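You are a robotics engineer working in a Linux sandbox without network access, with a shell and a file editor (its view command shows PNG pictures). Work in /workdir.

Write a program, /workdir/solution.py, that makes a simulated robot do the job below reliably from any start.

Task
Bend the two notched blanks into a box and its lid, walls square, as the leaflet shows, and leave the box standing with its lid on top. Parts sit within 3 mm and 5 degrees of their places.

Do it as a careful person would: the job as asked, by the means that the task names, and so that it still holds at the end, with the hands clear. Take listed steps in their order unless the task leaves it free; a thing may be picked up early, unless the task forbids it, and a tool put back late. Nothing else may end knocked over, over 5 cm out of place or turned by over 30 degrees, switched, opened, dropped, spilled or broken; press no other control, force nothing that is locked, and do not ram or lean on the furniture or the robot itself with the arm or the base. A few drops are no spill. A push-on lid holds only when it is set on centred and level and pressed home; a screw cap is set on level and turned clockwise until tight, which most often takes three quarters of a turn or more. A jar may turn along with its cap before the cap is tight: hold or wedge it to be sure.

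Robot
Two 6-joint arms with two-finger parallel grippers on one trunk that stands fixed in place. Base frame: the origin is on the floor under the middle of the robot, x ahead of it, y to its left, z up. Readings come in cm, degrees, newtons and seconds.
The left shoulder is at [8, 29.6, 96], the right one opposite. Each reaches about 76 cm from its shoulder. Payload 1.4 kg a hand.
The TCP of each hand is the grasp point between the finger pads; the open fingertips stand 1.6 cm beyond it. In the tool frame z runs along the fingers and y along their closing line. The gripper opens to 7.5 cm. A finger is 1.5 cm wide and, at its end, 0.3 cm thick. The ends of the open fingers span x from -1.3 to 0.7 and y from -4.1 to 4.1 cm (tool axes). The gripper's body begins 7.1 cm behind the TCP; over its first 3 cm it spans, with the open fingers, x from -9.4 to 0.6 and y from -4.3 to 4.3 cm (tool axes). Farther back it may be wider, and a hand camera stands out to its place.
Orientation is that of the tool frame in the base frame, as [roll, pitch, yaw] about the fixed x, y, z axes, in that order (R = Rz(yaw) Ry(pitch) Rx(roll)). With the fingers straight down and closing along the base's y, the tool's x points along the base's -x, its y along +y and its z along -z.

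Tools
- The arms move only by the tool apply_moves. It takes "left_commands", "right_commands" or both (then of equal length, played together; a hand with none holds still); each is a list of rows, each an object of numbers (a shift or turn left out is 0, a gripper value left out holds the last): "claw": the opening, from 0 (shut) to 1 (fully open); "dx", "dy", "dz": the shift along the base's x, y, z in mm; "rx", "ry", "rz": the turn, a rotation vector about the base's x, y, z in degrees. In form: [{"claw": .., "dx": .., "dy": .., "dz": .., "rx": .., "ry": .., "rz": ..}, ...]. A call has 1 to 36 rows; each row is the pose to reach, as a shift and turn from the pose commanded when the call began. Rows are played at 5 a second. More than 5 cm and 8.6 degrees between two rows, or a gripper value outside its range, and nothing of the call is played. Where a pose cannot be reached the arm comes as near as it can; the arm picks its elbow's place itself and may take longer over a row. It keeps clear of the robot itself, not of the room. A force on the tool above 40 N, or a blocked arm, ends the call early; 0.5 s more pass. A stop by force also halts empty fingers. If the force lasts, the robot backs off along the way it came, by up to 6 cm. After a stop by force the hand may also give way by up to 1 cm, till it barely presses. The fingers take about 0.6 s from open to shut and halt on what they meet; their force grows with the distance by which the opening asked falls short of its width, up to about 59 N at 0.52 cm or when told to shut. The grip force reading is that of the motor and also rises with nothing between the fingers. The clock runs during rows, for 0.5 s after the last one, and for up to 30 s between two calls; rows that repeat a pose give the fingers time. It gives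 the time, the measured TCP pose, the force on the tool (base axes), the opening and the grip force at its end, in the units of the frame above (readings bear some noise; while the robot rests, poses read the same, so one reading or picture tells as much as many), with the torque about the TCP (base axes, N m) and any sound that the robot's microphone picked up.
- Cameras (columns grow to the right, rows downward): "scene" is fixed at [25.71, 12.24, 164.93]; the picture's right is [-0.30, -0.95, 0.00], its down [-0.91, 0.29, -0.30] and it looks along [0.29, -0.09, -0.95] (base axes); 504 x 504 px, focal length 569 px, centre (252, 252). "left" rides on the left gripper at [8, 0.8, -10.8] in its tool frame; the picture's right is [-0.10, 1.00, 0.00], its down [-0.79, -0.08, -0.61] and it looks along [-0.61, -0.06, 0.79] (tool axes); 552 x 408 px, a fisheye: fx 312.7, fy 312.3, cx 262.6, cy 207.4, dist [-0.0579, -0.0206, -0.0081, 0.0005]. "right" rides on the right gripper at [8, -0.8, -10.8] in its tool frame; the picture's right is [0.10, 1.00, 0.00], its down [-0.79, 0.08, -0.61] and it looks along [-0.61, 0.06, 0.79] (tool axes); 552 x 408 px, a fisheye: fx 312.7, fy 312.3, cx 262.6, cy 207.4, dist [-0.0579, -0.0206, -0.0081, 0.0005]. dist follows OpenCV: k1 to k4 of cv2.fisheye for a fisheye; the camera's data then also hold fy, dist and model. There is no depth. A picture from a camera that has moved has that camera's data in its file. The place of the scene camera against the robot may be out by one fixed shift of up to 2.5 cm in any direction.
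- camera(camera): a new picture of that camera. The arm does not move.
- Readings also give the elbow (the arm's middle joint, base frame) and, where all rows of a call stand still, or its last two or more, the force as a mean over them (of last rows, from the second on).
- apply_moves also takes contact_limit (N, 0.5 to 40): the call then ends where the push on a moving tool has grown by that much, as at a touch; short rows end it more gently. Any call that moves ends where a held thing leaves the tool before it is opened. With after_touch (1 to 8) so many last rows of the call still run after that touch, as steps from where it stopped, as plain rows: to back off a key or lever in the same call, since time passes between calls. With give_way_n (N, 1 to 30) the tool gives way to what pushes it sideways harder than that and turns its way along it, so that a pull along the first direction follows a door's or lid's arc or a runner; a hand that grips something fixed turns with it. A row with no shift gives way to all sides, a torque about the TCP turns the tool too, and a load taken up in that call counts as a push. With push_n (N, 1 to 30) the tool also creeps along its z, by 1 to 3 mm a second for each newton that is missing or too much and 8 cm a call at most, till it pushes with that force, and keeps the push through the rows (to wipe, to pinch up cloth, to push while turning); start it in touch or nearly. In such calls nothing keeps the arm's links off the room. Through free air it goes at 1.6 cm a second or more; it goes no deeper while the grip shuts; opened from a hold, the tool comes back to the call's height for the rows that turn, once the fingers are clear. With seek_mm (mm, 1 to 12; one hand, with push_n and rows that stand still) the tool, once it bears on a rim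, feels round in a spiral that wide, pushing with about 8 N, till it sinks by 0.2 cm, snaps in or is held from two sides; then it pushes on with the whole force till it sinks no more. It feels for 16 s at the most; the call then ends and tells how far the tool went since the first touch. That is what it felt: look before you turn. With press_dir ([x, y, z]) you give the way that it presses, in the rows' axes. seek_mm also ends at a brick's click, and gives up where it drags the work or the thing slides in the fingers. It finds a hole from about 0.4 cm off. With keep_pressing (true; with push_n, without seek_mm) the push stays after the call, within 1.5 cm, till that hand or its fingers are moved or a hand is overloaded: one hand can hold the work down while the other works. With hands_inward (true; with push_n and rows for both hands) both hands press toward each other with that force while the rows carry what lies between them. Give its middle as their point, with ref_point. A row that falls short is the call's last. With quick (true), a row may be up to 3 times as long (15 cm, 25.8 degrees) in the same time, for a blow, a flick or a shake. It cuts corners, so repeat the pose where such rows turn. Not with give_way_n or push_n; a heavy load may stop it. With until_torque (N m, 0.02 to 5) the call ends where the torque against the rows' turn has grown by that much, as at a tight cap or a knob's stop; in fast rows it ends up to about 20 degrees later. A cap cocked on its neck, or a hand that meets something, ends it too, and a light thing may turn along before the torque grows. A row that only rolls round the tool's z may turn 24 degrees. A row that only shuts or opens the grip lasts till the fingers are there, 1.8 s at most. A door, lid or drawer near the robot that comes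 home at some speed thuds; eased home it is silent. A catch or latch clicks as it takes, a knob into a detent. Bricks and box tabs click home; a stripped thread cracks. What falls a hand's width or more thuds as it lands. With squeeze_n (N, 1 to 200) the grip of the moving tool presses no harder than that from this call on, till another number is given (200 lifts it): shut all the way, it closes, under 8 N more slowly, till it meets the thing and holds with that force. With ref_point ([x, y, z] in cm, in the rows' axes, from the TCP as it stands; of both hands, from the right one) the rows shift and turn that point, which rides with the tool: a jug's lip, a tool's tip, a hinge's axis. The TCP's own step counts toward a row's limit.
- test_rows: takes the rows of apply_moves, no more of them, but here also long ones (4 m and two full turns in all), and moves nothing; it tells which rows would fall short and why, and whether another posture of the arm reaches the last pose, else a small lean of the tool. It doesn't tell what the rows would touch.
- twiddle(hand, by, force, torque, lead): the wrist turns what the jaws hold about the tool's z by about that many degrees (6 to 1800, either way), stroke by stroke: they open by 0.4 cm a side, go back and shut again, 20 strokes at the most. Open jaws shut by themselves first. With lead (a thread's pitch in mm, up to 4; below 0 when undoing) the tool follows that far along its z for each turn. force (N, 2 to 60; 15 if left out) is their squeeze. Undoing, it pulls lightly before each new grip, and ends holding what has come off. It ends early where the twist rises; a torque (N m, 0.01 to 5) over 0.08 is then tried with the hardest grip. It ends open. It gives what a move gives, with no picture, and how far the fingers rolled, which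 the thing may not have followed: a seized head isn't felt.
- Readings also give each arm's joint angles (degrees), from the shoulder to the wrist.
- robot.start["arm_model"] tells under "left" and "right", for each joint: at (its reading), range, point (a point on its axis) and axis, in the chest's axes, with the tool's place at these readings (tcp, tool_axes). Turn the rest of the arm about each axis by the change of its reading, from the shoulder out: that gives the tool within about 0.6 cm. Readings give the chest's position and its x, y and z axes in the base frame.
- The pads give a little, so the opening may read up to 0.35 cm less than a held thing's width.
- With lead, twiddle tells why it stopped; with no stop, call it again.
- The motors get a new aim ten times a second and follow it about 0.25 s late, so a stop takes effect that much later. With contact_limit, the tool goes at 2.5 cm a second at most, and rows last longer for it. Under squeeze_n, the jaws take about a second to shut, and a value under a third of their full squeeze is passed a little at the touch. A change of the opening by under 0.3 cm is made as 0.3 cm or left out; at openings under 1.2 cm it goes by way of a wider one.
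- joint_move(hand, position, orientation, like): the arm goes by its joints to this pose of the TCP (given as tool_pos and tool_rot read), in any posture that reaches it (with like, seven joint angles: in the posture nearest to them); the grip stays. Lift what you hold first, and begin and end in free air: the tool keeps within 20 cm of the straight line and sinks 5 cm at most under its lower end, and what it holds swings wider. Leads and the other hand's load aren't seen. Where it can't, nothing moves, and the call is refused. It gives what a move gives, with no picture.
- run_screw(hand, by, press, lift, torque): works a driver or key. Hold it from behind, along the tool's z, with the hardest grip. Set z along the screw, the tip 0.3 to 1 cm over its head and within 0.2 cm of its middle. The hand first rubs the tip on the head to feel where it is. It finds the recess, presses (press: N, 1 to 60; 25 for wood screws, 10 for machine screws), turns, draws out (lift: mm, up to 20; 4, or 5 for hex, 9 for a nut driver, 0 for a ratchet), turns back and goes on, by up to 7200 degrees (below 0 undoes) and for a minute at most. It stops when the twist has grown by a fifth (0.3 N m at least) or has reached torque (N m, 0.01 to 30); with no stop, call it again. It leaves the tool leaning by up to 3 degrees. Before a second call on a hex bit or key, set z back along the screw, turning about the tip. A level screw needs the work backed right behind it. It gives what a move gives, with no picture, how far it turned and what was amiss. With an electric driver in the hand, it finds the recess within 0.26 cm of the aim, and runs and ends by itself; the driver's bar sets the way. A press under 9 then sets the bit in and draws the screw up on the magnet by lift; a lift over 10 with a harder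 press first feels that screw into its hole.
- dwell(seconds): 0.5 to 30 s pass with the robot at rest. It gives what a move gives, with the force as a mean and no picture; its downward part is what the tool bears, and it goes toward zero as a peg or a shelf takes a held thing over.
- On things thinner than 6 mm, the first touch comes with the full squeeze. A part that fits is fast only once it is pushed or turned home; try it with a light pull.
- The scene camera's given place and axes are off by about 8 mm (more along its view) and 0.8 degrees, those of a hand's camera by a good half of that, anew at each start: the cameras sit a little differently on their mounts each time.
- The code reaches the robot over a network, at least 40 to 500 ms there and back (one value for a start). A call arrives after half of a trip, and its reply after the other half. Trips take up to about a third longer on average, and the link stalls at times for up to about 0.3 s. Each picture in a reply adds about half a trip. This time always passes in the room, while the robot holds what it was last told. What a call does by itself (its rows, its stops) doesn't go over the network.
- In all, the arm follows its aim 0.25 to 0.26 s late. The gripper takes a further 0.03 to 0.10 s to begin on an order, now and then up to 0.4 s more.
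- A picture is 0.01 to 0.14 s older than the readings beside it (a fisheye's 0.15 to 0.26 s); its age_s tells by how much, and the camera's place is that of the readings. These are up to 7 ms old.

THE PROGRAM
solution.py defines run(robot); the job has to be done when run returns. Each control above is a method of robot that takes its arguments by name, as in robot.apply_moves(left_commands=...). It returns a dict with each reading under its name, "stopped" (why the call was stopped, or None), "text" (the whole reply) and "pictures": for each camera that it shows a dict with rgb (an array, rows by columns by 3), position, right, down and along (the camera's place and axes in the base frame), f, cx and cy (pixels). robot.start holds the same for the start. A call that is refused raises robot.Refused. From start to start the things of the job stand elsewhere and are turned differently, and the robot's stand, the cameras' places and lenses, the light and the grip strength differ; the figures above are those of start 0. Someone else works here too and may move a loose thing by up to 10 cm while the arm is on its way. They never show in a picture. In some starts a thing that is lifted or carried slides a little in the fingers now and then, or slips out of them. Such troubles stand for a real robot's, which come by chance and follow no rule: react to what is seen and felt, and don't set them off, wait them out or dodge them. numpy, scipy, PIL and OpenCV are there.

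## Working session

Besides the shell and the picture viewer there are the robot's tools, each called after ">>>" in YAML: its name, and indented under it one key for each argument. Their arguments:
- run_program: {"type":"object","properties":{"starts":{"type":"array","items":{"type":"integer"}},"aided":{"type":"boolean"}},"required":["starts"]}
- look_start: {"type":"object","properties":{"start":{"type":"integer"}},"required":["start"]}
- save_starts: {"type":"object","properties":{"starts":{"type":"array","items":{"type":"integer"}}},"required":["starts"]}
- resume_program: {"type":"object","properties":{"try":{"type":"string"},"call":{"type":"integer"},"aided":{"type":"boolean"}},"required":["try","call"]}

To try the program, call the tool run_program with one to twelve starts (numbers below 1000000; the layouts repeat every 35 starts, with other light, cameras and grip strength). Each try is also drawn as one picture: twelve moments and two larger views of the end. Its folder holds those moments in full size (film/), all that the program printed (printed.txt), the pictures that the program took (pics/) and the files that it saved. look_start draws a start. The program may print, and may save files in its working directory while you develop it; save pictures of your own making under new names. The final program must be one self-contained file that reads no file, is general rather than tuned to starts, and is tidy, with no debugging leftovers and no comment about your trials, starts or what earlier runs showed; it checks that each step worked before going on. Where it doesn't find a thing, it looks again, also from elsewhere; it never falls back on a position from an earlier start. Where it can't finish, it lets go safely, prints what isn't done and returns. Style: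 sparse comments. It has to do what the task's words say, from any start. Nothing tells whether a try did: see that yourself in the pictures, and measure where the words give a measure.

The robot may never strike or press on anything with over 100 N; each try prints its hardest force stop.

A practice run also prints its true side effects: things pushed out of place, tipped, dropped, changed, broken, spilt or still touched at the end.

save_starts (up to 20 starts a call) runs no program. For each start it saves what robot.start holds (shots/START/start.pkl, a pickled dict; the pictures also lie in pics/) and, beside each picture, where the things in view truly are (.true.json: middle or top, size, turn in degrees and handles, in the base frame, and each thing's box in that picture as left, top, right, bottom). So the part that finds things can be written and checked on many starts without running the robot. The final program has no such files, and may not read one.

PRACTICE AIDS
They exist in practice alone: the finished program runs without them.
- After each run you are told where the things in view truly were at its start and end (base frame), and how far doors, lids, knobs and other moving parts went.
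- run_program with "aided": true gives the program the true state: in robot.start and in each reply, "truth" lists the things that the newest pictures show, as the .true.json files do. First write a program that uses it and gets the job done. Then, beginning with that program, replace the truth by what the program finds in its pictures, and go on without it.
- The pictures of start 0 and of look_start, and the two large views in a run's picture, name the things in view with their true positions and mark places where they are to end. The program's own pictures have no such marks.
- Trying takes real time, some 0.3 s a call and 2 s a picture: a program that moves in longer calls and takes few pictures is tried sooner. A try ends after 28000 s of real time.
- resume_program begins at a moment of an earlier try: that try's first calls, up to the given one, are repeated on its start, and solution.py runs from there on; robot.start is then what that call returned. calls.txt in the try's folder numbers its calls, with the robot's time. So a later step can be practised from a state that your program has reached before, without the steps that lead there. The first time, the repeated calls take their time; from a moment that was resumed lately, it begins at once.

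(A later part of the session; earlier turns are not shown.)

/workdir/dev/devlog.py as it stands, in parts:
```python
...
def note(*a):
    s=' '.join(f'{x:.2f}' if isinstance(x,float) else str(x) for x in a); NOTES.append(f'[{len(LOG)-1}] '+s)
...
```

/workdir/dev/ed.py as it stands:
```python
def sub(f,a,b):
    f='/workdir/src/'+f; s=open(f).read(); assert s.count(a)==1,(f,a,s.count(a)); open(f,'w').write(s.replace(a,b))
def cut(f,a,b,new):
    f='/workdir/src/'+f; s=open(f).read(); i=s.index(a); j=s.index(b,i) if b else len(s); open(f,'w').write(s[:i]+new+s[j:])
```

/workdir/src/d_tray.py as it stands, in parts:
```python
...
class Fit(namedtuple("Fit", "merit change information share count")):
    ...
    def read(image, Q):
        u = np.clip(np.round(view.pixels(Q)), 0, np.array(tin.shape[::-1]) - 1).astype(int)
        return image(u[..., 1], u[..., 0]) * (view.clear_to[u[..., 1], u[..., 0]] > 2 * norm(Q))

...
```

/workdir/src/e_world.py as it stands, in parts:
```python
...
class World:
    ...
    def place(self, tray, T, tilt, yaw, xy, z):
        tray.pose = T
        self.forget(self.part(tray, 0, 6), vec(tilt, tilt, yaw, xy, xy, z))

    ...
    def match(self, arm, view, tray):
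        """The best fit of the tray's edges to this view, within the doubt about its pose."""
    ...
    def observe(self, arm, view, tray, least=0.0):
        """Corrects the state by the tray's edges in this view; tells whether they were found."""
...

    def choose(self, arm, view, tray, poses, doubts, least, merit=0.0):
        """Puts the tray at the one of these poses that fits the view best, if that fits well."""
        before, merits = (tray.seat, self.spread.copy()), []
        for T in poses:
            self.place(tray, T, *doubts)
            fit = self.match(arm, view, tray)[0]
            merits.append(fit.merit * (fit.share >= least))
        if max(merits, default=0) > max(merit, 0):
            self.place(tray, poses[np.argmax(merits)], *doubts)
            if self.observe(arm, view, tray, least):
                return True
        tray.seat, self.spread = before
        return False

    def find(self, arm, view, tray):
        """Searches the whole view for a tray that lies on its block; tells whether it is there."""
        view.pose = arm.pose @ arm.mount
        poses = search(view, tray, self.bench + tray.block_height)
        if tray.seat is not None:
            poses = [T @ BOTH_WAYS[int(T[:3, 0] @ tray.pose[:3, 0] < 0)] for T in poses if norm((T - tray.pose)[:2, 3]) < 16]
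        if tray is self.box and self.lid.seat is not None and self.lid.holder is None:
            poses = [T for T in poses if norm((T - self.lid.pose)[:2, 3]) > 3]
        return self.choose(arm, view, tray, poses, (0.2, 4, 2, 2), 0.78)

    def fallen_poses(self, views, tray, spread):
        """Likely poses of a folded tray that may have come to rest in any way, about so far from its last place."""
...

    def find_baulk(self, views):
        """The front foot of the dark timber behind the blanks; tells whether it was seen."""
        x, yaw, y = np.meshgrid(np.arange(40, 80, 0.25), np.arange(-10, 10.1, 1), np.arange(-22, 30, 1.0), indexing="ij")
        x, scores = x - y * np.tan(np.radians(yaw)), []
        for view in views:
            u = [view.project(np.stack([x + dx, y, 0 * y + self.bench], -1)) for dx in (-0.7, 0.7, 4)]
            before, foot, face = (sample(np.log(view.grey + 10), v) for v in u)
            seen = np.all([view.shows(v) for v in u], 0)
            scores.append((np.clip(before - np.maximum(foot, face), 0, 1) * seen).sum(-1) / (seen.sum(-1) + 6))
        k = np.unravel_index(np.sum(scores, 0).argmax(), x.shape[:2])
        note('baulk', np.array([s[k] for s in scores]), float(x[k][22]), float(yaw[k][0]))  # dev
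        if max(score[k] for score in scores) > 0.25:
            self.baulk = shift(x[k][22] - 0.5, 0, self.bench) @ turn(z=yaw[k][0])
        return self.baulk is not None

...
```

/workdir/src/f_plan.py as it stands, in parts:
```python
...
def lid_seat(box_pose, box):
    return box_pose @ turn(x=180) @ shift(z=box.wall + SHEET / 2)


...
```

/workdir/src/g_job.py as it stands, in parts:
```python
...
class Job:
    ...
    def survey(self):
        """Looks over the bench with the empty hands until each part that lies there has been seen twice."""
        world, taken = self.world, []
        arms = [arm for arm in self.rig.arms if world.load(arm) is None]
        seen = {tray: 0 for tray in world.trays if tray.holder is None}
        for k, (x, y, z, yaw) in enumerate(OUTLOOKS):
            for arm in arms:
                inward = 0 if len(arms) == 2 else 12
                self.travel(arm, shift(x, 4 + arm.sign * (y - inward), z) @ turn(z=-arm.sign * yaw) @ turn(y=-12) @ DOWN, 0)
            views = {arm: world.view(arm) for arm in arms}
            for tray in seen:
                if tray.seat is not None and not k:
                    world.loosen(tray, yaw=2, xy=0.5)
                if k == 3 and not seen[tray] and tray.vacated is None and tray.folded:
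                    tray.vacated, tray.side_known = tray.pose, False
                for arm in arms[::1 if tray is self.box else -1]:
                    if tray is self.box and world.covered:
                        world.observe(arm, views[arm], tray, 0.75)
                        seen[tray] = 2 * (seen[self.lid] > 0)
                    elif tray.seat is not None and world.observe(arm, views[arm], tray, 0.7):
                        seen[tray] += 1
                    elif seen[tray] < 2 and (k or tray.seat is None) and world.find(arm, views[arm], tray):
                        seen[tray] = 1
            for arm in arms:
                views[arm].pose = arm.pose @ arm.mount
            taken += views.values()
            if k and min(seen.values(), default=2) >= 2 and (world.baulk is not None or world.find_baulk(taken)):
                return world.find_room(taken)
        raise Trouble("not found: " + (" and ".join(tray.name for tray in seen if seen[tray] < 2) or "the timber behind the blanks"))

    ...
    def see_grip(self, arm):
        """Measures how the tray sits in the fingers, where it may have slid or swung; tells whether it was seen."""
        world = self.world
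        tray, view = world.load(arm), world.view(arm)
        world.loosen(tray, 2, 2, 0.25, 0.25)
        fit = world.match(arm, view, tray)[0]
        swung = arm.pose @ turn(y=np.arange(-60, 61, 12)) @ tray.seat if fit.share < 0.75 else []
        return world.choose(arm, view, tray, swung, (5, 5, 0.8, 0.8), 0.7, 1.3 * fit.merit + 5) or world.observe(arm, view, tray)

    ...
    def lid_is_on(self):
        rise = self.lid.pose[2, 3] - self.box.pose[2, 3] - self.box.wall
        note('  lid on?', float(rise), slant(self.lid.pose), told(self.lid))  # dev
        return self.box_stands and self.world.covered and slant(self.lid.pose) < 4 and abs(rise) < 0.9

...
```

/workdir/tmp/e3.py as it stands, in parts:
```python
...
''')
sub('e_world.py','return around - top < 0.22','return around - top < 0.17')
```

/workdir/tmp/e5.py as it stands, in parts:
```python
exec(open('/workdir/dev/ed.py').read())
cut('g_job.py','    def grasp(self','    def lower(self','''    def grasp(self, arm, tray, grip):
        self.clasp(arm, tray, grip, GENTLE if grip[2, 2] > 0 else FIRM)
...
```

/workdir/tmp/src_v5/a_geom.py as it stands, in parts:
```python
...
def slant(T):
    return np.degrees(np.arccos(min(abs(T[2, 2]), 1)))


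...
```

```bash
cd /workdir && cat src/f_plan.py
```

```text
# ---------------------------------------------------------------- planning

FINGER_SKIN = np.array([(x, s * y, z) for z in np.r_[1.56:0:-0.25, -0.3:-3.6:-0.4] for s in (-1, 1)
                        for x, y in np.linspace(*finger_corners(z), int(3.2 - 1.1 * min(z, 1)))])
PUSHED_TO = (90, 62, 90, 62)  # the jaws finish the long walls
Touch = namedtuple("Touch", "angle lever hold stray")


class Push:
    """One or many fingertip strokes on a flap. A row of `form` holds the tool's lean about x and y, its yaw,
    how far it turns with the flap, and the touching point's place from the hinge and along it."""

    def __init__(self, tray, flap, form):
        self.tray, self.flap, self.form = tray, flap, form
        self.bias, self.reached = np.zeros(3), tray.angles[flap]
        x, y, yaw, self.follow, self.radius, self.along = form.T
        self.R = (turn(x, y) @ turn(z=yaw) @ DOWN)[..., :3, :3]
        ends = FINGER_SKIN[FINGER_SKIN[:, 2] > TIP]
        low = np.exp(-self.axes(30)[2] @ self.turned(30) @ (ends - TIP_MIDDLE).T / 0.15)
        self.tip = low @ ends / low.sum(-1, keepdims=True)

    def axes(self, angle):
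        way, face = (v[self.flap] for v in self.tray.axes(np.full(4, angle)))
        return np.stack([way, HINGE[self.flap % 2], face])

    def turned(self, angle):
        return rot(HINGE[self.flap] * (self.follow * angle)[..., None]) @ self.R

    def touch(self, r, u, h, tilt=5, slack=0.2):
        """From the fingers' points in the flap's axes: the lowest height over the flap; the lever of that touch,
        should the hand tilt so far toward the hinge; and how far the fingers can slide before they slip off."""
        wall, span = self.tray.wall, self.tray.span[self.flap]
        h = np.where((r > -0.15) & (r < wall + 0.1) & (np.abs(u) < span + 0.1), h, 9)
        lever = np.take_along_axis(r, (h + np.radians(tilt) * r).argmin(-1)[..., None], -1)[..., 0]
        hold = np.where(h < h.min(-1, keepdims=True) + slack, np.minimum(wall - r, span - np.abs(u)), -1).max(-1)
        return h.min(-1), np.maximum(lever, 0.3 * wall), hold

    def contact(self, angle, tilt=5, slack=0.2):
        r, u, h = np.moveaxis(self.axes(angle) @ self.turned(angle) @ (FINGER_SKIN.T - self.tip[..., None]), -2, 0)
        return self.touch(r + self.radius[..., None], u + self.along[..., None], h, tilt, slack)

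    def pose(self, angle, off=0 * UP):
        place = np.stack([self.radius, self.along, SHEET / 2 - self.contact(angle)[0]], -1) + off
        tip = self.tray.reach[self.flap] * OUTWARD[self.flap] + place @ self.axes(angle)
        return self.tray.pose @ frame(tip, self.turned(angle)) @ frame(-self.tip)

    def normal(self, angle):
        """Against the push, which keeps a downward part so that the blank stays on its block."""
        return self.tray.pose[:3, :3] @ self.axes(min(angle, 82))[2]

    def needed(self, angle):
        return self.force_at(self.contact(angle)[1])

    def force_at(self, lever):
        return self.tray.torque[self.flap] / lever

    def progress(self, T):
        """The flap's angle under a tool at T, its lever and foothold, and how far the tip has strayed."""
        P = apply(inv(self.tray.pose) @ T, np.vstack([FINGER_SKIN, self.tip])) - self.tray.reach[self.flap] * OUTWARD[self.flap]
        polar = P @ OUTWARD[self.flap] - 1j * P[:, 2]
        on = (abs(polar) > 0.45 * self.tray.wall) & (abs(polar) < self.tray.wall + 0.2) & (abs(P @ HINGE[self.flap]) < self.tray.span[self.flap] + 0.2)
        angle = max(np.degrees(np.angle(polar[on]).max(initial=-1)), self.reached - 5)
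        r, u, h = self.axes(angle) @ P.T
        height, lever, hold = self.touch(r, u, h, slack=0.33)
        return Touch(angle, lever, hold if height < 0.4 else -1, vec(r[-1] - self.radius, u[-1] - self.along, 0))


def rate_pushes(world, arm, push):
    """The cost of each stroke, and the arm's spheres along it."""
    tray, flap = push.tray, push.flap
    others, costs, bodies = sheet_solids(tray, flap) + [block_solid(tray)], [], []
    for angle in np.linspace(0, PUSHED_TO[flap], 3):
        T, force, axes = push.pose(angle), np.minimum(push.needed(angle), 60), push.axes(angle) @ tray.pose[:3, :3].T
        q, room = arm.solve(T)
        lead, K = arm.yielding(q, -force[:, None] * axes[2]), axes @ arm.stiffness(q) @ axes.T
        room = np.minimum(room, np.minimum(q + lead - arm.limits[:, 0], arm.limits[:, 1] - q - lead).min(-1))
        spheres = arm_spheres(arm, q, 0)
        cost = (norm(lead) / 22) ** 2 + 4 * lack(room - 2, 10) + 6 * lack(world.room(spheres, tray) - 0.3, 1.8)
        cost += 2 * lack(distance(spheres[0][:, 6:FINGERS.stop], others).min(1) + 0.1, 0.5)
        cost += (K[:, :2, 2] / K[:, 2:, 2]) ** 2 @ vec(3, 1.5) * (1.3 - angle / 90)  # a wrong force makes the tip slide
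        cost += sum(0.4 * (tray.wall / push.contact(angle, tilt)[1]) ** 2 for tilt in (0, 8, 16))
        cost += 6 * lack(push.contact(angle, slack=0.03)[2], 0.35)
        costs.append(cost + (force / 17) ** 2 + 12 * lack(push.contact(angle)[2], 0.35 + 0.2 * tray.wall))
        bodies.append(spheres[0])
    cost = (np.max(costs, 0) + np.mean(costs, 0)) / 2 + 0.3 * (push.along / 3) ** 2
    # Under a heavy load a fingertip digs in if it stands upright on the sheet or leans far over sideways.
    x, y, _ = np.stack([push.axes(angle)[2] @ push.turned(angle) for angle in np.linspace(0, PUSHED_TO[flap], 9)]).T
    digging = 12 * lack(np.hypot(np.minimum(x + 0.15, 0), y), 0.36) + 60 * np.maximum(abs(y) - 0.4, 0) ** 2
    cost += digging.max(1) * (tray.torque[flap] > 20 * tray.wall) + 12 * np.maximum(x + 0.05, 0).max(1)
    return cost, np.stack(bodies, 1), spheres[1]


def plan_pushes(world, arm, tray, flap):
    """Good strokes for each of five places along the flap, by random search and refinement."""
    rng, count = world.rng, 8000
    lean = 68 * rng.random(count) ** 0.6 * np.exp(2j * np.pi * rng.random(count))
    places = np.linspace(-1, 1, 5) * min(tray.span[flap] - 1.3, 4.5)
    forms = np.c_[lean.real, lean.imag, rng.uniform(-180, 180, count), rng.uniform(-0.1, 0.8, count),
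                  tray.wall - rng.uniform(0.3, 1, count), rng.choice(places, count)]
    kept = []
    for scale in (1, 0.6, 0.3):
        push = Push(tray, flap, forms)
        forms = forms[np.min([arm.solve(push.pose(a))[1] for a in (0, PUSHED_TO[flap])], 0) > 1]
        if len(forms):
            cost, bodies, radii = rate_pushes(world, arm, Push(tray, flap, forms))
            best = [k for place in places for k in [k for k in np.argsort(cost) if forms[k, 5] == place][:16]]
            kept += [(cost[k], forms[k], bodies[k], radii) for k in best]
            forms = np.repeat(forms[best], 15, 0)
            forms = forms + scale * vec(7, 7, 14, 0.12, 0.12, 0) * rng.standard_normal(forms.shape)
    return sorted(kept, key=lambda row: row[0])


def plan_fold(world, tray, flaps):
    """A stroke for each hand, on opposite flaps and in line, so that the two hold the blank for each other."""
    best, (left, right) = (60,), world.rig.arms
    for a, b in (flaps, flaps[::-1]):
        theirs = plan_pushes(world, right, tray, b)
        for cost, form, body, radii in plan_pushes(world, left, tray, a):
            some = [row for row in theirs if row[1][5] == form[5] and cost + row[0] < best[0]]
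            if some:
                bodies = np.stack([row[2] for row in some])
                free = np.min([apart((bodies[:, k], radii), (body[k], radii)) for k in range(3)], 0)
                total = cost + np.array([row[0] for row in some]) + 5 * lack(free - 0.6, 2.5)
                if total.min() < best[0]:
                    best = (total.min(), {left: Push(tray, a, form), right: Push(tray, b, some[total.argmin()][1])})
                    why = (float(cost), float(some[total.argmin()][0]), float(free[total.argmin()]))  # dev
    if len(best) == 1:
        raise Trouble(f"no clear way to bend the walls of the {tray.name}")
    note('plan', tray.name, np.array(why).round(1), *[f"{p.flap} {p.form.round(1).tolist()} N {p.needed(0):.0f}/{p.needed(PUSHED_TO[p.flap]):.0f} m {max([m for m in range(-12, 32, 2) if p.contact(PUSHED_TO[p.flap], m)[1] > 0.6 * tray.wall], default=-99)}" for p in best[1].values()])  # dev
    return best[1]


def rate_poses(world, arm, T, touched, limit=40):
    """The cost of poses of the open hand, by the joints' room and the arm's distance from things."""
    q, room = arm.solve(T)
    cost = 4 * lack(room - 2, 20)
    some = cost < limit
    cost[some] += 6 * lack(world.room(arm_spheres(arm, q[some], 7.5), touched) - 0.3, 1.8)
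    return cost


def grips_on(tray, from_rim, depth, places=(-1, 0, 1), most_lean=40):
    """Grips across the long walls, in the tray's frame, and what each costs by itself."""
    x, lean, way = (v.ravel() for v in np.meshgrid(places, np.arange(-most_lean, most_lean + 1, 8), (0, 180)))
    grips = tray.face(from_rim) @ shift(x, 0, -depth) @ turn(y=lean) @ turn(z=way) @ DOWN @ frame(-TIP_MIDDLE)
    beyond_view = apply(inv(grips), tray.hull())[..., 0].max(-1) - 9
    return grips, (lean / 35) ** 2 + (x / 4) ** 2 + (np.maximum(beyond_view, 0) / 2.5) ** 2


def carrying_grips(tray, from_rim, places=(-1, 0, 1)):
    """Grips whose fingertips are near the floor, where the walls are stiff."""
    return grips_on(tray, from_rim, tray.grip_depth if from_rim else 1.4, places)


def rate_visits(world, arm, tray, poses, grips):
    """The cost of coming down to each grip at each pose of the tray."""
    T = np.reshape(poses, (-1, 1, 4, 4)) @ grips
    return np.maximum(rate_poses(world, arm, T, tray), 4 * lack(arm.solve(shift(z=tray.wall + 2.5) @ T)[1] - 2, 20))


def cheapest(costs, what):
    if not np.size(costs) or np.min(costs) > 30:
        raise Trouble(f"no clear way to {what}")
    note('  cheapest', what, float(np.min(costs)))  # dev
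    return np.unravel_index(np.argmin(costs), np.shape(costs))


def plan_visit(world, tray, grips, cost):
    """The empty hand and the one of these grips that are easiest."""
    costs = [cost + rate_visits(world, arm, tray, tray.pose, grips)[0] + 99 * (world.load(arm) is not None) for arm in world.rig.arms]
    i, k = cheapest(costs, f"reach the {tray.name}")
    return world.rig.arms[i], grips[k]


def plan_slewing(world, tray):
    """How to turn a block crosswise, or back home once its blank is folded: the hand, its grip, and a move sideways,
    a turn and another move sideways. Moved lengthwise, the blank would leave its block behind."""
    headings = vec(heading(tray.home)) if tray.folded else np.arange(70, 111, 10.0)
    turns = (np.r_[headings, headings + 180] - heading(tray.pose) + 180) % 360 - 180
    before, by, after = (v.reshape(-1, 1) for v in np.meshgrid(np.arange(-6, 6.1, 1.5), turns[abs(turns) < 125], np.arange(-6, 6.1, 1.5)))
    part = np.arange(-1, 8) / 6
    ways = tray.pose @ shift(y=before * (part >= 0)) @ turn(z=by * np.clip(part, 0, 1)) @ shift(y=after * (part > 1))
    (x, y), goals, others = tray.reach[:2], ways[:, -1], world.solids([tray])
    foot = cuboid((-x, x), (-y, y), (-tray.block_height,) * 2)[::4]
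    outline = np.vstack([tray.points(tray.angles)[::12], tray.hull()[::2], foot])
    cost = 6 * lack(distance(apply(ways[:, 1:], outline), others).min((1, 2)) - 0.2, 1.3)
    cost += 3 * lack(world.bareness(apply(goals, foot)), 2).mean(1) + ((before / 5) ** 2 + (after / 5) ** 2 + (by / 100) ** 2)[:, 0]
    if tray.folded:
        cost += (norm((goals - tray.home)[:, :2, 3]) / 2) ** 2
    else:
        hands = np.vstack([cuboid((s * (x + 1), s * (x + 3.5 + out)), (-y, y), (z, z))[::4]
                           for s in (-1, 1) for out, z in ((0, -tray.wall), (3, 1.5))])
        cost += 5 * lack(distance(apply(goals, hands), others).min(1) + 0.5, 3) + 4 * lack(world.bareness(apply(goals, hands)), 1.5).mean(1)
        cost += ((abs(heading(tray.pose) + by[:, 0]) - 90) / 22) ** 2
    some = np.argsort(cost)[:150]
    grips, grip_cost = grips_on(tray, False, tray.grip_depth, (0,))
    costs = [cost[some, None] + grip_cost + 99 * (world.load(arm) is not None)
             + rate_visits(world, arm, tray, ways[some][:, [0, 1, 4, 7, 8]], grips).reshape(len(some), 5, -1).max(1) for arm in world.rig.arms]
    i, j, k = cheapest(costs, f"turn the block of the {tray.name}")
    note('slew', world.rig.arms[i].side, tray.name, float(before[some[j], 0]), float(by[some[j], 0]), float(after[some[j], 0]), float(cost[some[j]]))  # dev
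    return world.rig.arms[i], grips[k], (shift(y=before[some[j], 0]), turn(z=by[some[j], 0]), shift(y=after[some[j], 0]))


def plan_tipping(world, tray):
    """For a tray on its side: the hand, its grip from floor to rim, and the tray's pose when leant over."""
    up = np.sign(tray.pose[2, 1])
    top, foot = shift(0, vec(up, -up) * tray.reach[LEFT], -tray.wall / 2)
    grips, cost = grips_on(tray, False, tray.grip_depth)
    grips = top @ turn(x=-90 * up) @ grips
    leant = shift(z=0.4 * tray.wall + 0.6) @ tray.pose @ foot @ turn(x=vec(-58, 58)) @ inv(foot)
    landing = apply(leant @ top, cuboid((-6, 6), (0, 2 * up), (0, 0))) * (1, 1, 0) + UP * world.bench
    free = np.minimum(world.bareness(landing) + 1, distance(landing, world.solids([tray])))
    cost = cost + 8 * lack(np.maximum(free, 0), 3).max(-1)[:, None]
    costs = [cost + rate_visits(world, arm, tray, tray.pose, grips) + rate_poses(world, arm, leant[:, None] @ grips, tray)
             + 99 * (world.load(arm) is not None) for arm in world.rig.arms]
    i, j, k = cheapest(costs, f"tip the {tray.name} over")
    return world.rig.arms[i], grips[k], leant[j]


def standing(world, tray, rim_up):
    return shift(z=world.bench + SHEET / 2 + (0 if rim_up else tray.wall)) @ turn(x=180 * rim_up)


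def rate_carrying(world, tray, goals):
    """The cost, by arm, goal and grip, of moving the tray with the same side up; and the grips."""
    if tray.holder is not None:
        grips = inv(tray.seat)[None]
        return [rate_visits(world, arm, tray, goals, grips) + 99 * (arm is not tray.holder) for arm in world.rig.arms], grips
    grips, cost = carrying_grips(tray, tray.rim_up)
    return [cost + rate_visits(world, arm, tray, tray.pose, grips) + rate_visits(world, arm, tray, goals, grips) for arm in world.rig.arms], grips


def free_spots(world, tray, rim_up):
    """Poses in which the tray could stand on the bench, with their costs."""
    x, y, yaw = (v.ravel() for v in np.meshgrid(np.arange(22, 60, 2.0), np.arange(-20, 42, 2.0), np.arange(-90, 90, 15)))
    spots = shift(x, y) @ turn(z=yaw) @ standing(world, tray, rim_up)
    cost = 6 * lack(world.margin(apply(spots, tray.hull()[::4])).min(-1) - 1.5, 5) + ((x - 38) / 25) ** 2 + ((y - 8) / 25) ** 2
    chosen = []
    for k in np.argsort(cost)[:3000]:
        if cost[k] < 8 and len(chosen) < 40 and all(np.hypot(x[k] - x[j], y[k] - y[j]) + abs(yaw[k] - yaw[j]) / 8 > 5 for j in chosen):
            chosen.append(k)
    return np.concatenate([spots[chosen], spots[chosen] @ turn(z=180)]), np.tile(cost[chosen], 2)


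def plan_carrying(world, tray):
    """The hand, its grip, and a spot to stand the tray on, the same side up."""
    spots, cost = free_spots(world, tray, tray.rim_up)
    costs, grips = rate_carrying(world, tray, spots)
    i, j, k = cheapest(np.array(costs) + cost[:, None], f"set the {tray.name} down")
    return world.rig.arms[i], grips[k], spots[j]


def lid_seat(box_pose, box):
    return box_pose @ turn(x=180) @ shift(z=box.wall + SHEET / 2)


# The lid's way onto the box: its roll, pitch and yaw, and its low corner's offset and depth below the rim.
APPROACH = ((12, 5, 1.5, 1, 6.5, -3), (12, 5, 1.5, 1.5, 3.5, -1.6), (12, 5, 1.5, 0.5, 0.5, -0.8))
ENTRY = ((12, 5, 1.5, 0.5, 0.5, 0.65), (12, 5, 1.5, -0.6, 0.4, 0.65), (12, 0, 1, -0.9, 0.2, 0.7), (12, 0, 0, -1, -0.6, 0.7),
         (0, 0, 0, -1, -1.1, 0.9))


def lid_way(lid, grip, side):
    """Those poses, from the lid's seat, with the low corner at the camera's end of the lid."""
    end = np.sign(apply(grip, (8, 0, -10.8))[0])
    corner = vec(end * lid.reach[FAR], side * lid.reach[LEFT], -lid.wall)
    roll, pitch, yaw, x, y, depth = np.array(APPROACH + ENTRY).T
    return shift(corner[0] + end * x, corner[1] + side * y, -depth) @ turn(-side * roll, end * pitch, -end * side * yaw) @ frame(-corner)


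def rate_covering(world, box_poses):
    """The cost of putting the lid on, by arm, side of its low corner, pose of the box and grip; and the grips."""
    seats = lid_seat(box_poses, world.box)
    costs, grips = rate_carrying(world, world.lid, seats)
    ways = np.array([[lid_way(world.lid, grip, side)[[0, 2, -1]] @ grip for grip in grips] for side in (-1, 1)])
    hands = seats[:, None, None] @ ways[:, None]
    return np.array([cost + 4 * lack(arm.solve(hands)[1].min(-1) - 2, 15) for arm, cost in zip(world.rig.arms, costs)]), grips


def plan_covering(world):
    """The hand, its grip on the lid, the way round that the lid goes on, and its poses on the way."""
    costs, grips = rate_covering(world, world.box.pose @ BOTH_WAYS)
    i, side, way, k = cheapest(costs, "carry the lid to the box")
    return world.rig.arms[i], grips[k], BOTH_WAYS[way], lid_way(world.lid, grips[k], 2 * side - 1)


def plan_turn(world, tray):
    """How one hand passes the tray to the other, which sets it down the other way up: the giver, its grip,
    the tray's pose at the meeting, the taker's grip, and the spot."""
    from_rim = tray.rim_up
    spots, spot_cost = free_spots(world, tray, not from_rim)
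    if tray is world.box and len(spots):
        covering = rate_covering(world, spots)[0].min((0, 1, 3))
        spot_cost = spot_cost + np.tile(np.minimum(covering.reshape(2, -1).min(0), 10), 2)
    cheapest(spot_cost, f"set the {tray.name} down")
    gives, give_cost = carrying_grips(tray, from_rim) if tray.holder is None else (inv(tray.seat)[None], np.zeros(1))
    takes, take_cost = carrying_grips(tray, not from_rim, np.arange(-5, 5.1))
    rng, plans, costs = world.rng, [], []
    for giver in [tray.holder] if tray.holder else world.rig.arms:
        taker = world.rig.other(giver)
        picking = give_cost + (0 if tray.holder else rate_visits(world, giver, tray, tray.pose, gives)[0])
        setting = take_cost + spot_cost[:, None] + rate_visits(world, taker, tray, spots, takes)
        g, t = (rng.choice(len(c), 60000, p=np.exp(c.min() - c) / np.exp(c.min() - c).sum()) for c in (picking / 1.5, setting.min(0) / 1.5))
        meet = frame(rng.uniform((26, -10, world.bench + 9), (46, 20, world.bench + 24), (60000, 3)), Rotation.random(60000, rng).as_matrix())
        for scale in (1, 0.5, 0.25):
            poses = meet @ gives[g], meet @ takes[t], meet @ takes[t] @ shift(z=-6)
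            cost = picking[g] + setting.min(0)[t] + (meet[:, 2, 3] - world.bench) / 8
            cost += 2 * lack(np.maximum(world.margin(meet[:, :3, 3] * (1, 1, 0) + UP * world.bench), 0), 8)
            cost += sum(4 * lack(arm.solve(T)[1] - 2, 25) for arm, T in zip((giver, taker, taker), poses))
            some = np.argsort(cost)[:400]
            mine, theirs = (arm_spheres(arm, arm.solve(T[some])[0], 7.5) for arm, T in zip((giver, taker), poses))
            gap = np.array([apart((a, mine[1]), (b, theirs[1])) for a, b in zip(mine[0], theirs[0])])
            cost = cost[some] + 8 * lack(gap - 0.8, 1.8) + sum(4 * lack(world.room(s, carried=tray) - 1, 3) for s in (mine, theirs))
            best = some[np.argsort(cost)[:40]]
            plans.append((giver, gives[g[best[0]]], meet[best[0]], takes[t[best[0]]], spots[setting[:, t[best[0]]].argmin()]))
            costs.append(cost.min())
            g, t = np.repeat(g[best], 60), np.repeat(t[best], 60)
            meet = nudge(np.repeat(meet[best], 60, 0), scale * vec(12, 12, 12, 3, 3, 3) * rng.standard_normal((2400, 6)))
    return plans[cheapest(costs, f"turn the {tray.name} over")[0]]
```

```bash
cd /workdir && cat src/a_geom.py src/b_arm.py; cat dev/build.sh dev/x5.py
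```

```text
"""Folds two tin blanks over their blocks, turns the box up and puts the lid on it."""
import re
from collections import namedtuple
from contextlib import suppress

import cv2
import numpy as np
from scipy.ndimage import map_coordinates
from scipy.spatial.distance import cdist
from scipy.spatial.transform import Rotation

# Lengths are in cm, angles in degrees, poses are 4 x 4 matrices. Most helpers also take stacks of them.


class Trouble(Exception):
    """A step went wrong."""


def vec(*v):
    return np.array(v, float)


def norm(v):
    return np.linalg.norm(v, axis=-1)


def unit(v):
    return v / (norm(v)[..., None] + 1e-12)


def rot(v):
    v = np.radians(np.asarray(v, float))
    K, t = np.cross(np.eye(3), unit(v)[..., None, :]), norm(v)[..., None, None]
    return np.eye(3) + np.sin(t) * K + (1 - np.cos(t)) * K @ K


def frame(p=(0, 0, 0), R=np.eye(3)):
    p = np.asarray(p, float)
    T = np.zeros(np.broadcast_shapes(p.shape[:-1], R.shape[:-2]) + (4, 4))
    T[..., :3, :3], T[..., :3, 3], T[..., 3, 3] = R, p, 1
    return T


def shift(x=0.0, y=0.0, z=0.0):
    return frame(np.stack(np.broadcast_arrays(x, y, z), -1))


def turn(x=0.0, y=0.0, z=0.0):
    return frame(R=rot(np.stack(np.broadcast_arrays(x, y, z), -1)))


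inv = np.linalg.inv


def apply(T, P):
    P = np.asarray(P, float)
    if P.ndim == 1:
        return T[..., :3, :3] @ P + T[..., :3, 3]
    return P @ np.swapaxes(T[..., :3, :3], -1, -2) + T[..., None, :3, 3]


def nudge(T, x):
    """T turned by x[:3] about its own origin and shifted by x[3:6], in the outer axes."""
    return frame(T[..., :3, 3] + x[..., 3:6], rot(x[..., :3]) @ T[..., :3, :3])


def between(A, B):
    return np.r_[Rotation.from_matrix(B[:3, :3] @ A[:3, :3].T).as_rotvec(degrees=True), B[:3, 3] - A[:3, 3]]


def line(A, B, step=1.0):
    d = between(A, B)
    n = int(max(norm(d[3:]), norm(d[:3]) / 4) / step) + 1
    return nudge(A, d * np.arange(1, n + 1)[:, None] / n)


def heading(T):
    return np.degrees(np.arctan2(T[1, 0], T[0, 0]))


def slant(T):
    return np.degrees(np.arccos(min(abs(T[2, 2]), 1)))


def lack(value, wanted):
    """0 where the value is as large as wanted, 1 where it is 0, and steeply more below."""
    return np.maximum(1 - value / wanted, 0) ** 2 + 30 * np.maximum(-value / wanted, 0)


UP = vec(0, 0, 1)
DOWN = turn(y=180)
BOTH_WAYS = turn(z=vec(0, 180))


# ---------------------------------------------------------------- arms

STIFFNESS = vec(320, 320, 300, 13, 14, 10.4)  # of the motors, N m / rad
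FLEX = 0.16  # what the links yield unread, as a share of what the motors yield
TIP_MIDDLE = vec(0.1, 0, 1.55)
ROW_KEYS = ("rx", "ry", "rz", "dx", "dy", "dz")


class Arm:
    """One arm. `aim` is the commanded pose; `offsets` and `local` take readings to true poses."""

    def __init__(self, rig, side):
        self.rig, self.side = rig, side
        self.sign = 1 if side == "left" else -1
        model = rig.robot.start["arm_model"][side]
        used = norm(np.array(model["axis"])) > 0.5
        chest = frame(rig.state["chest position"], np.array(rig.state["chest axes"], float).T)
        self.zero = np.array(model["at"], float)[used]
        self.limits = np.array(model["range"], float)[used]
        self.points = apply(chest, np.array(model["point"])[used])
        self.axes = unit(np.array(model["axis"], float)[used] @ chest[:3, :3].T)
        self.read()
        self.first = self.aim = self.seen_at = self.reading
        straight = np.r_[self.zero[:4], 90, self.zero[5]]  # `solve` starts from a wrist in the arm's plane
        (self.first, self.points, self.axes), self.zero = self.chain(straight), straight
        self.offsets, self.local = np.zeros(6), np.zeros(6)
        self.mount = self.given_mount = None
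        self.adrift = False

    def read(self):
        s = self.rig.state
        R = Rotation.from_euler("xyz", s[self.side + "_tool_rot"], degrees=True).as_matrix()
        self.reading = frame(s[self.side + "_tool_pos"], R)

    @property
    def gap(self):
        return float(self.rig.state[self.side + "_finger_gap"])

    @property
    def force(self):
        s = self.rig.state
        return np.array(s.get(self.side + "_mean force", s[self.side + "_force"]), float)

    @property
    def lead(self):
        return self.solve(self.aim)[0] - self.solve(self.reading)[0]

    @property
    def joints(self):
        return self.solve(self.reading)[0] + self.offsets - FLEX * self.lead

    @property
    def pose(self):
        return nudge(self.chain(self.joints)[0], self.local)

    def chain(self, q):
        """The tool's pose and each joint's point and axis at these angles."""
        T, points, axes = frame(np.zeros(q.shape[:-1] + (3,))), [], []
        for i, (p, a) in enumerate(zip(self.points, self.axes)):
            points.append(apply(T, p))
            axes.append(T[..., :3, :3] @ a)
            R = rot(a * (q[..., i, None] - self.zero[i]))
            T = T @ frame(p - R @ p, R)
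        return T @ self.first, np.stack(points, -2), np.stack(axes, -2)

    def solve(self, T):
        """Joint angles for a pose, and their least distance from a limit (negative: out of reach)."""
        P, A = self.points, self.axes
        ahead, M = np.cross(A[1], UP), T @ inv(self.first)
        wrist = P[5] + A[5] * ((P[4] - P[5]) @ A[5])
        w = apply(M, wrist) - P[0]
        swing = np.angle((w @ ahead + 1j * (w @ A[1])) / ((wrist - P[0]) @ ahead + 1j * ((wrist - P[0]) @ A[1])))
        back = rot(UP * -np.degrees(swing)[..., None])
        R, w = back @ M[..., :3, :3], (back @ w[..., None])[..., 0]

        def flat(v):
            return v @ ahead + 1j * (v @ UP)

        pitch = -np.angle(flat(R @ A[5]) / flat(A[5]))
        yaw = (np.arcsin(np.clip(R @ A[5] @ A[1], -1, 1)) - np.arcsin(A[5] @ A[1])) * np.sign(np.cross(A[4], A[5]) @ A[1])
        rest = rot(A[4] * -np.degrees(yaw)[..., None]) @ rot(A[1] * -np.degrees(pitch)[..., None]) @ R @ A[4]
        roll = np.arctan2(rest @ np.cross(A[5], A[4]), rest @ A[4])
        upper, fore = flat(P[2] - P[1]), flat(P[3] - P[2])
        span = flat(w) - flat(wrist - P[3]) * np.exp(-1j * pitch) - flat(P[1] - P[0])
        cosine = (abs(span) ** 2 - abs(upper) ** 2 - abs(fore) ** 2) / (2 * abs(upper) * abs(fore))
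        bend = np.arccos(np.clip(cosine, -1, 1))
        elbow = bend + np.angle(fore / upper)
        lift = -np.angle(span / (upper + fore * np.exp(-1j * elbow)))
        q = self.zero + np.degrees(np.stack([swing * A[0, 2], lift, elbow, pitch - lift - elbow, yaw, roll], -1))
        q = (q + 180) % 360 - 180
        room = np.minimum(q - self.limits[:, 0], self.limits[:, 1] - q).min(-1)
        return q, np.minimum(room, np.where(cosine < 1, np.degrees(bend) - 20, -20 * cosine))

    def levers(self, q, at=TIP_MIDDLE):
        """Each joint's torque per newton at this point of the tool."""
        T, points, axes = self.chain(q)
        return np.cross(axes, apply(T, at)[..., None, :] - points) / 100

    def yielding(self, q, force, at=TIP_MIDDLE):
        """How far each joint's aim has to lead for the tool to push with this force."""
        return np.degrees((self.levers(q, at) * force[..., None, :]).sum(-1) / STIFFNESS) * (1 + FLEX)

    def stiffness(self, q):
        """The fingertips' stiffness matrix in N / cm."""
        levers = self.levers(q)
        return inv(100 * (1 + FLEX) * (np.swapaxes(levers, -1, -2) / STIFFNESS) @ levers + 1e-6 * np.eye(3))

    def aims(self, T, force=0 * UP, at=TIP_MIDDLE):
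        """The poses to command for these true poses."""
        q = self.solve(nudge(T, -self.local))[0]
        return self.chain(q - self.offsets + self.yielding(q, force, at))[0]

    def reachable(self, T):
        q, room = self.solve(T)
        return T if room > 2 else self.chain(np.clip(q, self.limits[:, 0] + 2, self.limits[:, 1] - 2))[0]

    def slide(self, T, step=1.0):
        """A straight move through free air."""
        return self.rig.move({self: self.aims(line(self.pose, T, step))})

    def anchor(self):
        """After a stop the commanded pose is only roughly known; a joint move sets it anew."""
        angles = Rotation.from_matrix(self.aim[:3, :3]).as_euler("xyz", degrees=True)
        try:
            self.rig.note_reply(self.rig.robot.joint_move(hand=self.side, position=self.aim[:3, 3].tolist(), orientation=angles.tolist(),
                                                          like=list(self.rig.state[self.side + "_joint angles"])))
            self.adrift = False
        except self.rig.robot.Refused:
            self.aim = self.reading

    def settle(self, T, within=0.07, tries=3):
        """Moves on until the tool is there, as friction leaves it short of its aim."""
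        for _ in range(tries):
            e = between(self.pose, T)
            if np.abs(e[3:]).max() < within and np.abs(e[:3]).max() < 8 * within:
                break
            self.rig.move({self: [nudge(self.aim, 0.8 * e)]})

    def jaws(self, gap, force=200):
        return self.rig.move({self: [self.aim]}, rows=4, gap=gap, squeeze_n=force)


class Rig:
    def __init__(self, robot):
        self.robot = robot
        self.state = dict(robot.start)
        self.left, self.right = self.arms = Arm(self, "left"), Arm(self, "right")

    def other(self, arm):
        return self.right if arm is self.left else self.left

    def note_reply(self, reply):
        self.state = {**{key: value for key, value in self.state.items() if "mean" not in key}, **reply}
        for arm in self.arms:
            arm.read()

    def move(self, paths, step=4.5, rows=1, gap=None, **options):
        """Plays the paths (arm: aims) together; tells whether they ran to their ends."""
        plans = {}
        for arm, path in paths.items():
            plan = plans[arm] = [arm.aim]
            for T in path:
                d = between(plan[-1], arm.reachable(T))
                n = max(int(max(norm(d[:3]) / 8, norm(d[3:]) / step)) + 1, rows)
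                plan += list(nudge(plan[-1], d * np.arange(1, n + 1)[:, None] / n))
        count = max(map(len, plans.values())) + 1
        for first in range(0, count, 36):
            played = {arm: [plan[min(i, len(plan) - 1)] for i in range(first, min(first + 36, count) + 1)] for arm, plan in plans.items()}
            claw = {} if gap is None else {"claw": gap / 7.5}
            commands = {arm.side + "_commands": [dict(zip(ROW_KEYS, (between(arm.aim, T) * (1, 1, 1, 10, 10, 10)).tolist()), **claw)
                                                 for T in poses[1:]] for arm, poses in played.items()}
            reply = self.robot.apply_moves(**commands, **options)
            self.note_reply(reply)
            short = {key.split()[0]: re.search(r"row (\d+)", str(text)) for key, text in reply.items() if "hand out of reach" in key}
            row = min([int(match[1]) for match in short.values() if match], default=min(count - first, 36))
            for arm, poses in played.items():
                arm.aim, arm.adrift = poses[row], arm.adrift or bool(reply["stopped"] or short)
                if reply["stopped"]:
                    arm.aim = arm.reading
                elif arm.side in short:
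                    arm.aim = min(line(poses[row], poses[row - 1], 0.1), key=lambda T: norm(between(T, arm.reading)))
            if reply["stopped"] or short:
                return False
        return True
#!/bin/bash
# usage: build.sh [experiment.py [RUN CALL NAME]]
cd /workdir
if [ -n "$1" ]; then cat src/[a-y]*.py dev/devlog.py $1 > solution.py; else cat src/*.py dev/devlog.py > solution.py; fi
if [ -n "$2" ]; then python3 dev/snap.py $2 $3 $4 >> solution.py; fi
cat >> solution.py <<'F'
_run = run
def run(robot): devrun(robot, _run)
F
python3 -m py_compile solution.py
def run(robot):
    job,(pushes,angles,slipped)=restore(robot); tray=list(pushes.values())[0].tray; rig=job.rig
    P={a:a.pose for a in pushes}
    def go(name,f,**k):
        rig.move({a:[a.aims(f(a))] for a in pushes},rows=4,**k); note(name,job.left.force.round(),job.right.force.round(),job.left.gap,job.right.gap,told(tray)[:48])
    off={a:p.axes(min(angles[a],90))[2]@tray.pose[:3,:3].T for a,p in pushes.items()}
    side={a:np.sign(off[a]@P[a][:3,1]) for a in pushes}
    go('unload',lambda a:P[a])
    go('pull',lambda a:frame(1.5*off[a])@P[a])
    go('back',lambda a:P[a])
    go('open',lambda a:P[a]@shift(y=0.65*side[a]),gap=1.3)
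    go('pull',lambda a:frame(1.5*off[a])@P[a]@shift(y=0.65*side[a]))
    go('pull',lambda a:frame(2.5*off[a])@P[a]@shift(y=0.65*side[a]))
    go('up',lambda a:frame(2.5*off[a]+1.5*UP)@P[a]@shift(y=0.65*side[a]))
    print('\n'.join(NOTES))
```

```bash
cd /workdir && cp -r src tmp/src_v6 && cat > tmp/e1.py <<'EOF'
exec(open('/workdir/dev/ed.py').read())
cut('e_world.py', '    def choose(self, arm, view, tray', '    def find(self, arm, view, tray):', '''    def choose(self, views, tray, poses, doubts, least, merit=0.0):
        """Puts the tray at the one of these poses that fits the views (arm: view) best, if that fits well."""
        before, merits = (tray.seat, self.spread.copy()), []
        for T in poses:
            self.place(tray, T, *doubts)
            fits = [self.match(arm, view, tray)[0] for arm, view in views.items()]
            merits.append(sum(fit.merit for fit in fits) * any(fit.share >= least for fit in fits))
        if len(merits) > 1: note('  choose', np.array(merits).round())  # dev
        if max(merits, default=0) > max(merit, 0):
            self.place(tray, poses[np.argmax(merits)], *doubts)
            if any([self.observe(arm, view, tray, least) for arm, view in views.items()]):
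                return True
        tray.seat, self.spread = before
        return False

''')
sub('e_world.py', "return self.choose(arm, view, tray, poses, (0.2, 4, 2, 2), 0.78)", "return self.choose({arm: view}, tray, poses, (0.2, 4, 2, 2), 0.78)")
sub('g_job.py', "world.choose(arm, view, tray, swung,", "world.choose({arm: view}, tray, swung,")
sub('e_world.py', "    def find_baulk(self, views):", '''    def find_fallen(self, views, more, tray, spread):
        """Searches for a tray that has left its block, also in more views from before; tells whether it is found."""
        poses = self.fallen_poses(more + list(views.values()), tray, spread)
        if tray is self.lid and self.box.seat is not None and self.box.holder is None and self.box.rim_up:
            poses.append(lid_seat(self.box.pose, self.box))
        found = self.choose(views, tray, poses, (5, 4, 0.7, 0.7), 0.65)
        tray.side_known &= not found
        return found

    def find_baulk(self, views):''')
sub('g_job.py', '''                    elif seen[tray] < 2 and (k or tray.seat is None) and world.find(arm, views[arm], tray):
                        seen[tray] = 1
''', '''                    elif seen[tray] < 2 and tray.vacated is None and (k or tray.seat is None) and world.find(arm, views[arm], tray):
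                        seen[tray] = 1
                if k and not seen[tray] and tray.vacated is not None:
                    seen[tray] = int(world.find_fallen(views, taken[-2:], tray, 4 + 3 * k))
''')
sub('g_job.py', "return self.box_stands and self.world.covered and slant(self.lid.pose) < 4 and abs(rise) < 0.9", "return self.box_stands and self.world.covered and not self.lid.rim_up and slant(self.lid.pose) < 4 and abs(rise) < 0.9")
EOF
python3 tmp/e1.py && dev/build.sh && cat dev/devlog.py dev/show.sh dev/snap.py
```

```text
# ---- development only
import pickle, traceback
np.set_printoptions(precision=2, suppress=True, linewidth=170)
LOG=[]; NOTES=[]
def note(*a):
    s=' '.join(f'{x:.2f}' if isinstance(x,float) else str(x) for x in a); NOTES.append(f'[{len(LOG)-1}] '+s)
def keep(**k): LOG[-1].setdefault('keep',[]).append(k)
def _strip(r): return {k:({c:{a:b for a,b in p.items() if a!='rgb'} for c,p in v.items()} if k=='pictures' else v) for k,v in r.items()}
class Proxy:
    def __init__(s,r): s._r=r; s.start=r.start; s.Refused=r.Refused; LOG.append(dict(name='start',kw={},r=_strip(r.start)))
    def __getattr__(s,n):
        def f(**kw):
            r=getattr(s._r,n)(**kw); LOG.append(dict(name=n,kw=kw,r=_strip(r)))
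            if r.get('stopped'): note('STOPPED',r['stopped'][:150])
            for k in r:
                if 'out of reach' in k or 'sound' in k or 'hear' in k: note('!!',k,r[k])
            return r
        return f
def truth(name):
    for t in LOG[-1]['r'].get('truth',[]):
        if t['name']==name: return t
def flaps(w):
    return [ (truth(f'{a} {w} flap') or {}).get('now') for a in('first long','second long','first end','second end')]
def devrun(robot,f):
    try: f(Proxy(robot))
    except Exception: NOTES.append(traceback.format_exc()); print(traceback.format_exc()[-150:])
    pickle.dump(LOG,open('log.pkl','wb')); open('notes.txt','w').write('\n'.join(NOTES)+'\n')
def told(tray):
    for e in LOG[::-1]:
        if 'truth' in e['r']: break
    T={t['name']:t for t in e['r'].get('truth',[])}
    if not T: return ''
    w=tray.name; b=T.get('wide box blank' if w=='box' else 'narrow lid blank',{}); k=T.get(w+' forming block',{})
    return ' '.join(str(v) for v in([T.get(f'{a} {w} flap',{}).get('now') for a in('first end','second long','second end','first long')],b.get('centre'),b.get('yaw'),b.get('tilt'),k.get('centre'))).replace(',','').replace('None','-')
def resumed(robot):
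    job=Job(robot)
    for a in job.rig.arms:
        q=np.delete(robot.start[a.side+'_joint angles'],2)
        a.first=np.eye(4); a.first=inv(a.chain(q)[0])@a.reading
    return job
import io, base64, zlib
SNAPS={}
def _dump(o,robot):
    class P(pickle.Pickler):
        def persistent_id(s,x):
            if x is robot: return 'robot'
            if x is robot.Refused: return 'Refused'
            if isinstance(x,type) and globals().get(x.__name__) is x: return 'g:'+x.__name__
            if isinstance(x,np.ndarray) and x.ndim==3 and x.dtype=='u1': return 'none'
    b=io.BytesIO(); P(b).dump(o); return zlib.compress(b.getvalue(),1)
def restore(robot,data=None):
    class U(pickle.Unpickler):
        def persistent_load(s,k): return robot if k=='robot' else robot.Refused if k=='Refused' else None if k=='none' else globals()[k[2:]]
    return U(io.BytesIO(zlib.decompress(data or base64.b64decode(SNAP)))).load()
def _snapped(name):
    f=getattr(Job,name)
    def g(self,*a):
        try: SNAPS.setdefault((len(LOG)-1,name),_dump((self,a),self.rig.robot))
        except Exception as e: note('nosnap',name,e)
        return f(self,*a)
    setattr(Job,name,g)
for _n in 'form fold stroke press_home squeeze slew pick turn_over cover survey set_down assemble work orient'.split():
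    if hasattr(Job,_n): _snapped(_n)
_devrun=devrun
def devrun(robot,f):
    _devrun(robot,f); pickle.dump(SNAPS,open('snaps.pkl','wb'))
#!/bin/bash
# usage: show.sh [run] [grep -v pattern]
cd /workdir; r=${1:-$(ls runs | tail -1)}; [ "$r" = "-" ] && r=$(ls runs | tail -1)
grep -Ev "${2:-xxxx}" runs/$r/notes.txt | sed -E 's/\[90, 90, 90, 90\] \[0.1, 0.1, 0.1, 0.1\]//; s/ +/ /g; s/, /,/g; s/\.0\b//g; s/([0-9]\.[0-9])[0-9]\b/\1/g' | cut -c1-${3:-190}
"""snap.py RUN [CALL NAME]: lists snapshots, or prints one as source."""
import sys,pickle,base64,glob
S=pickle.load(open(glob.glob(f'/workdir/runs/{sys.argv[1]}')[-1]+'/snaps.pkl','rb'))
if len(sys.argv)<3: print(' '.join(f'{c}:{n}' for c,n in S))
else: print('SNAP=',repr(base64.b64encode(S[int(sys.argv[2]),sys.argv[3]])))
```

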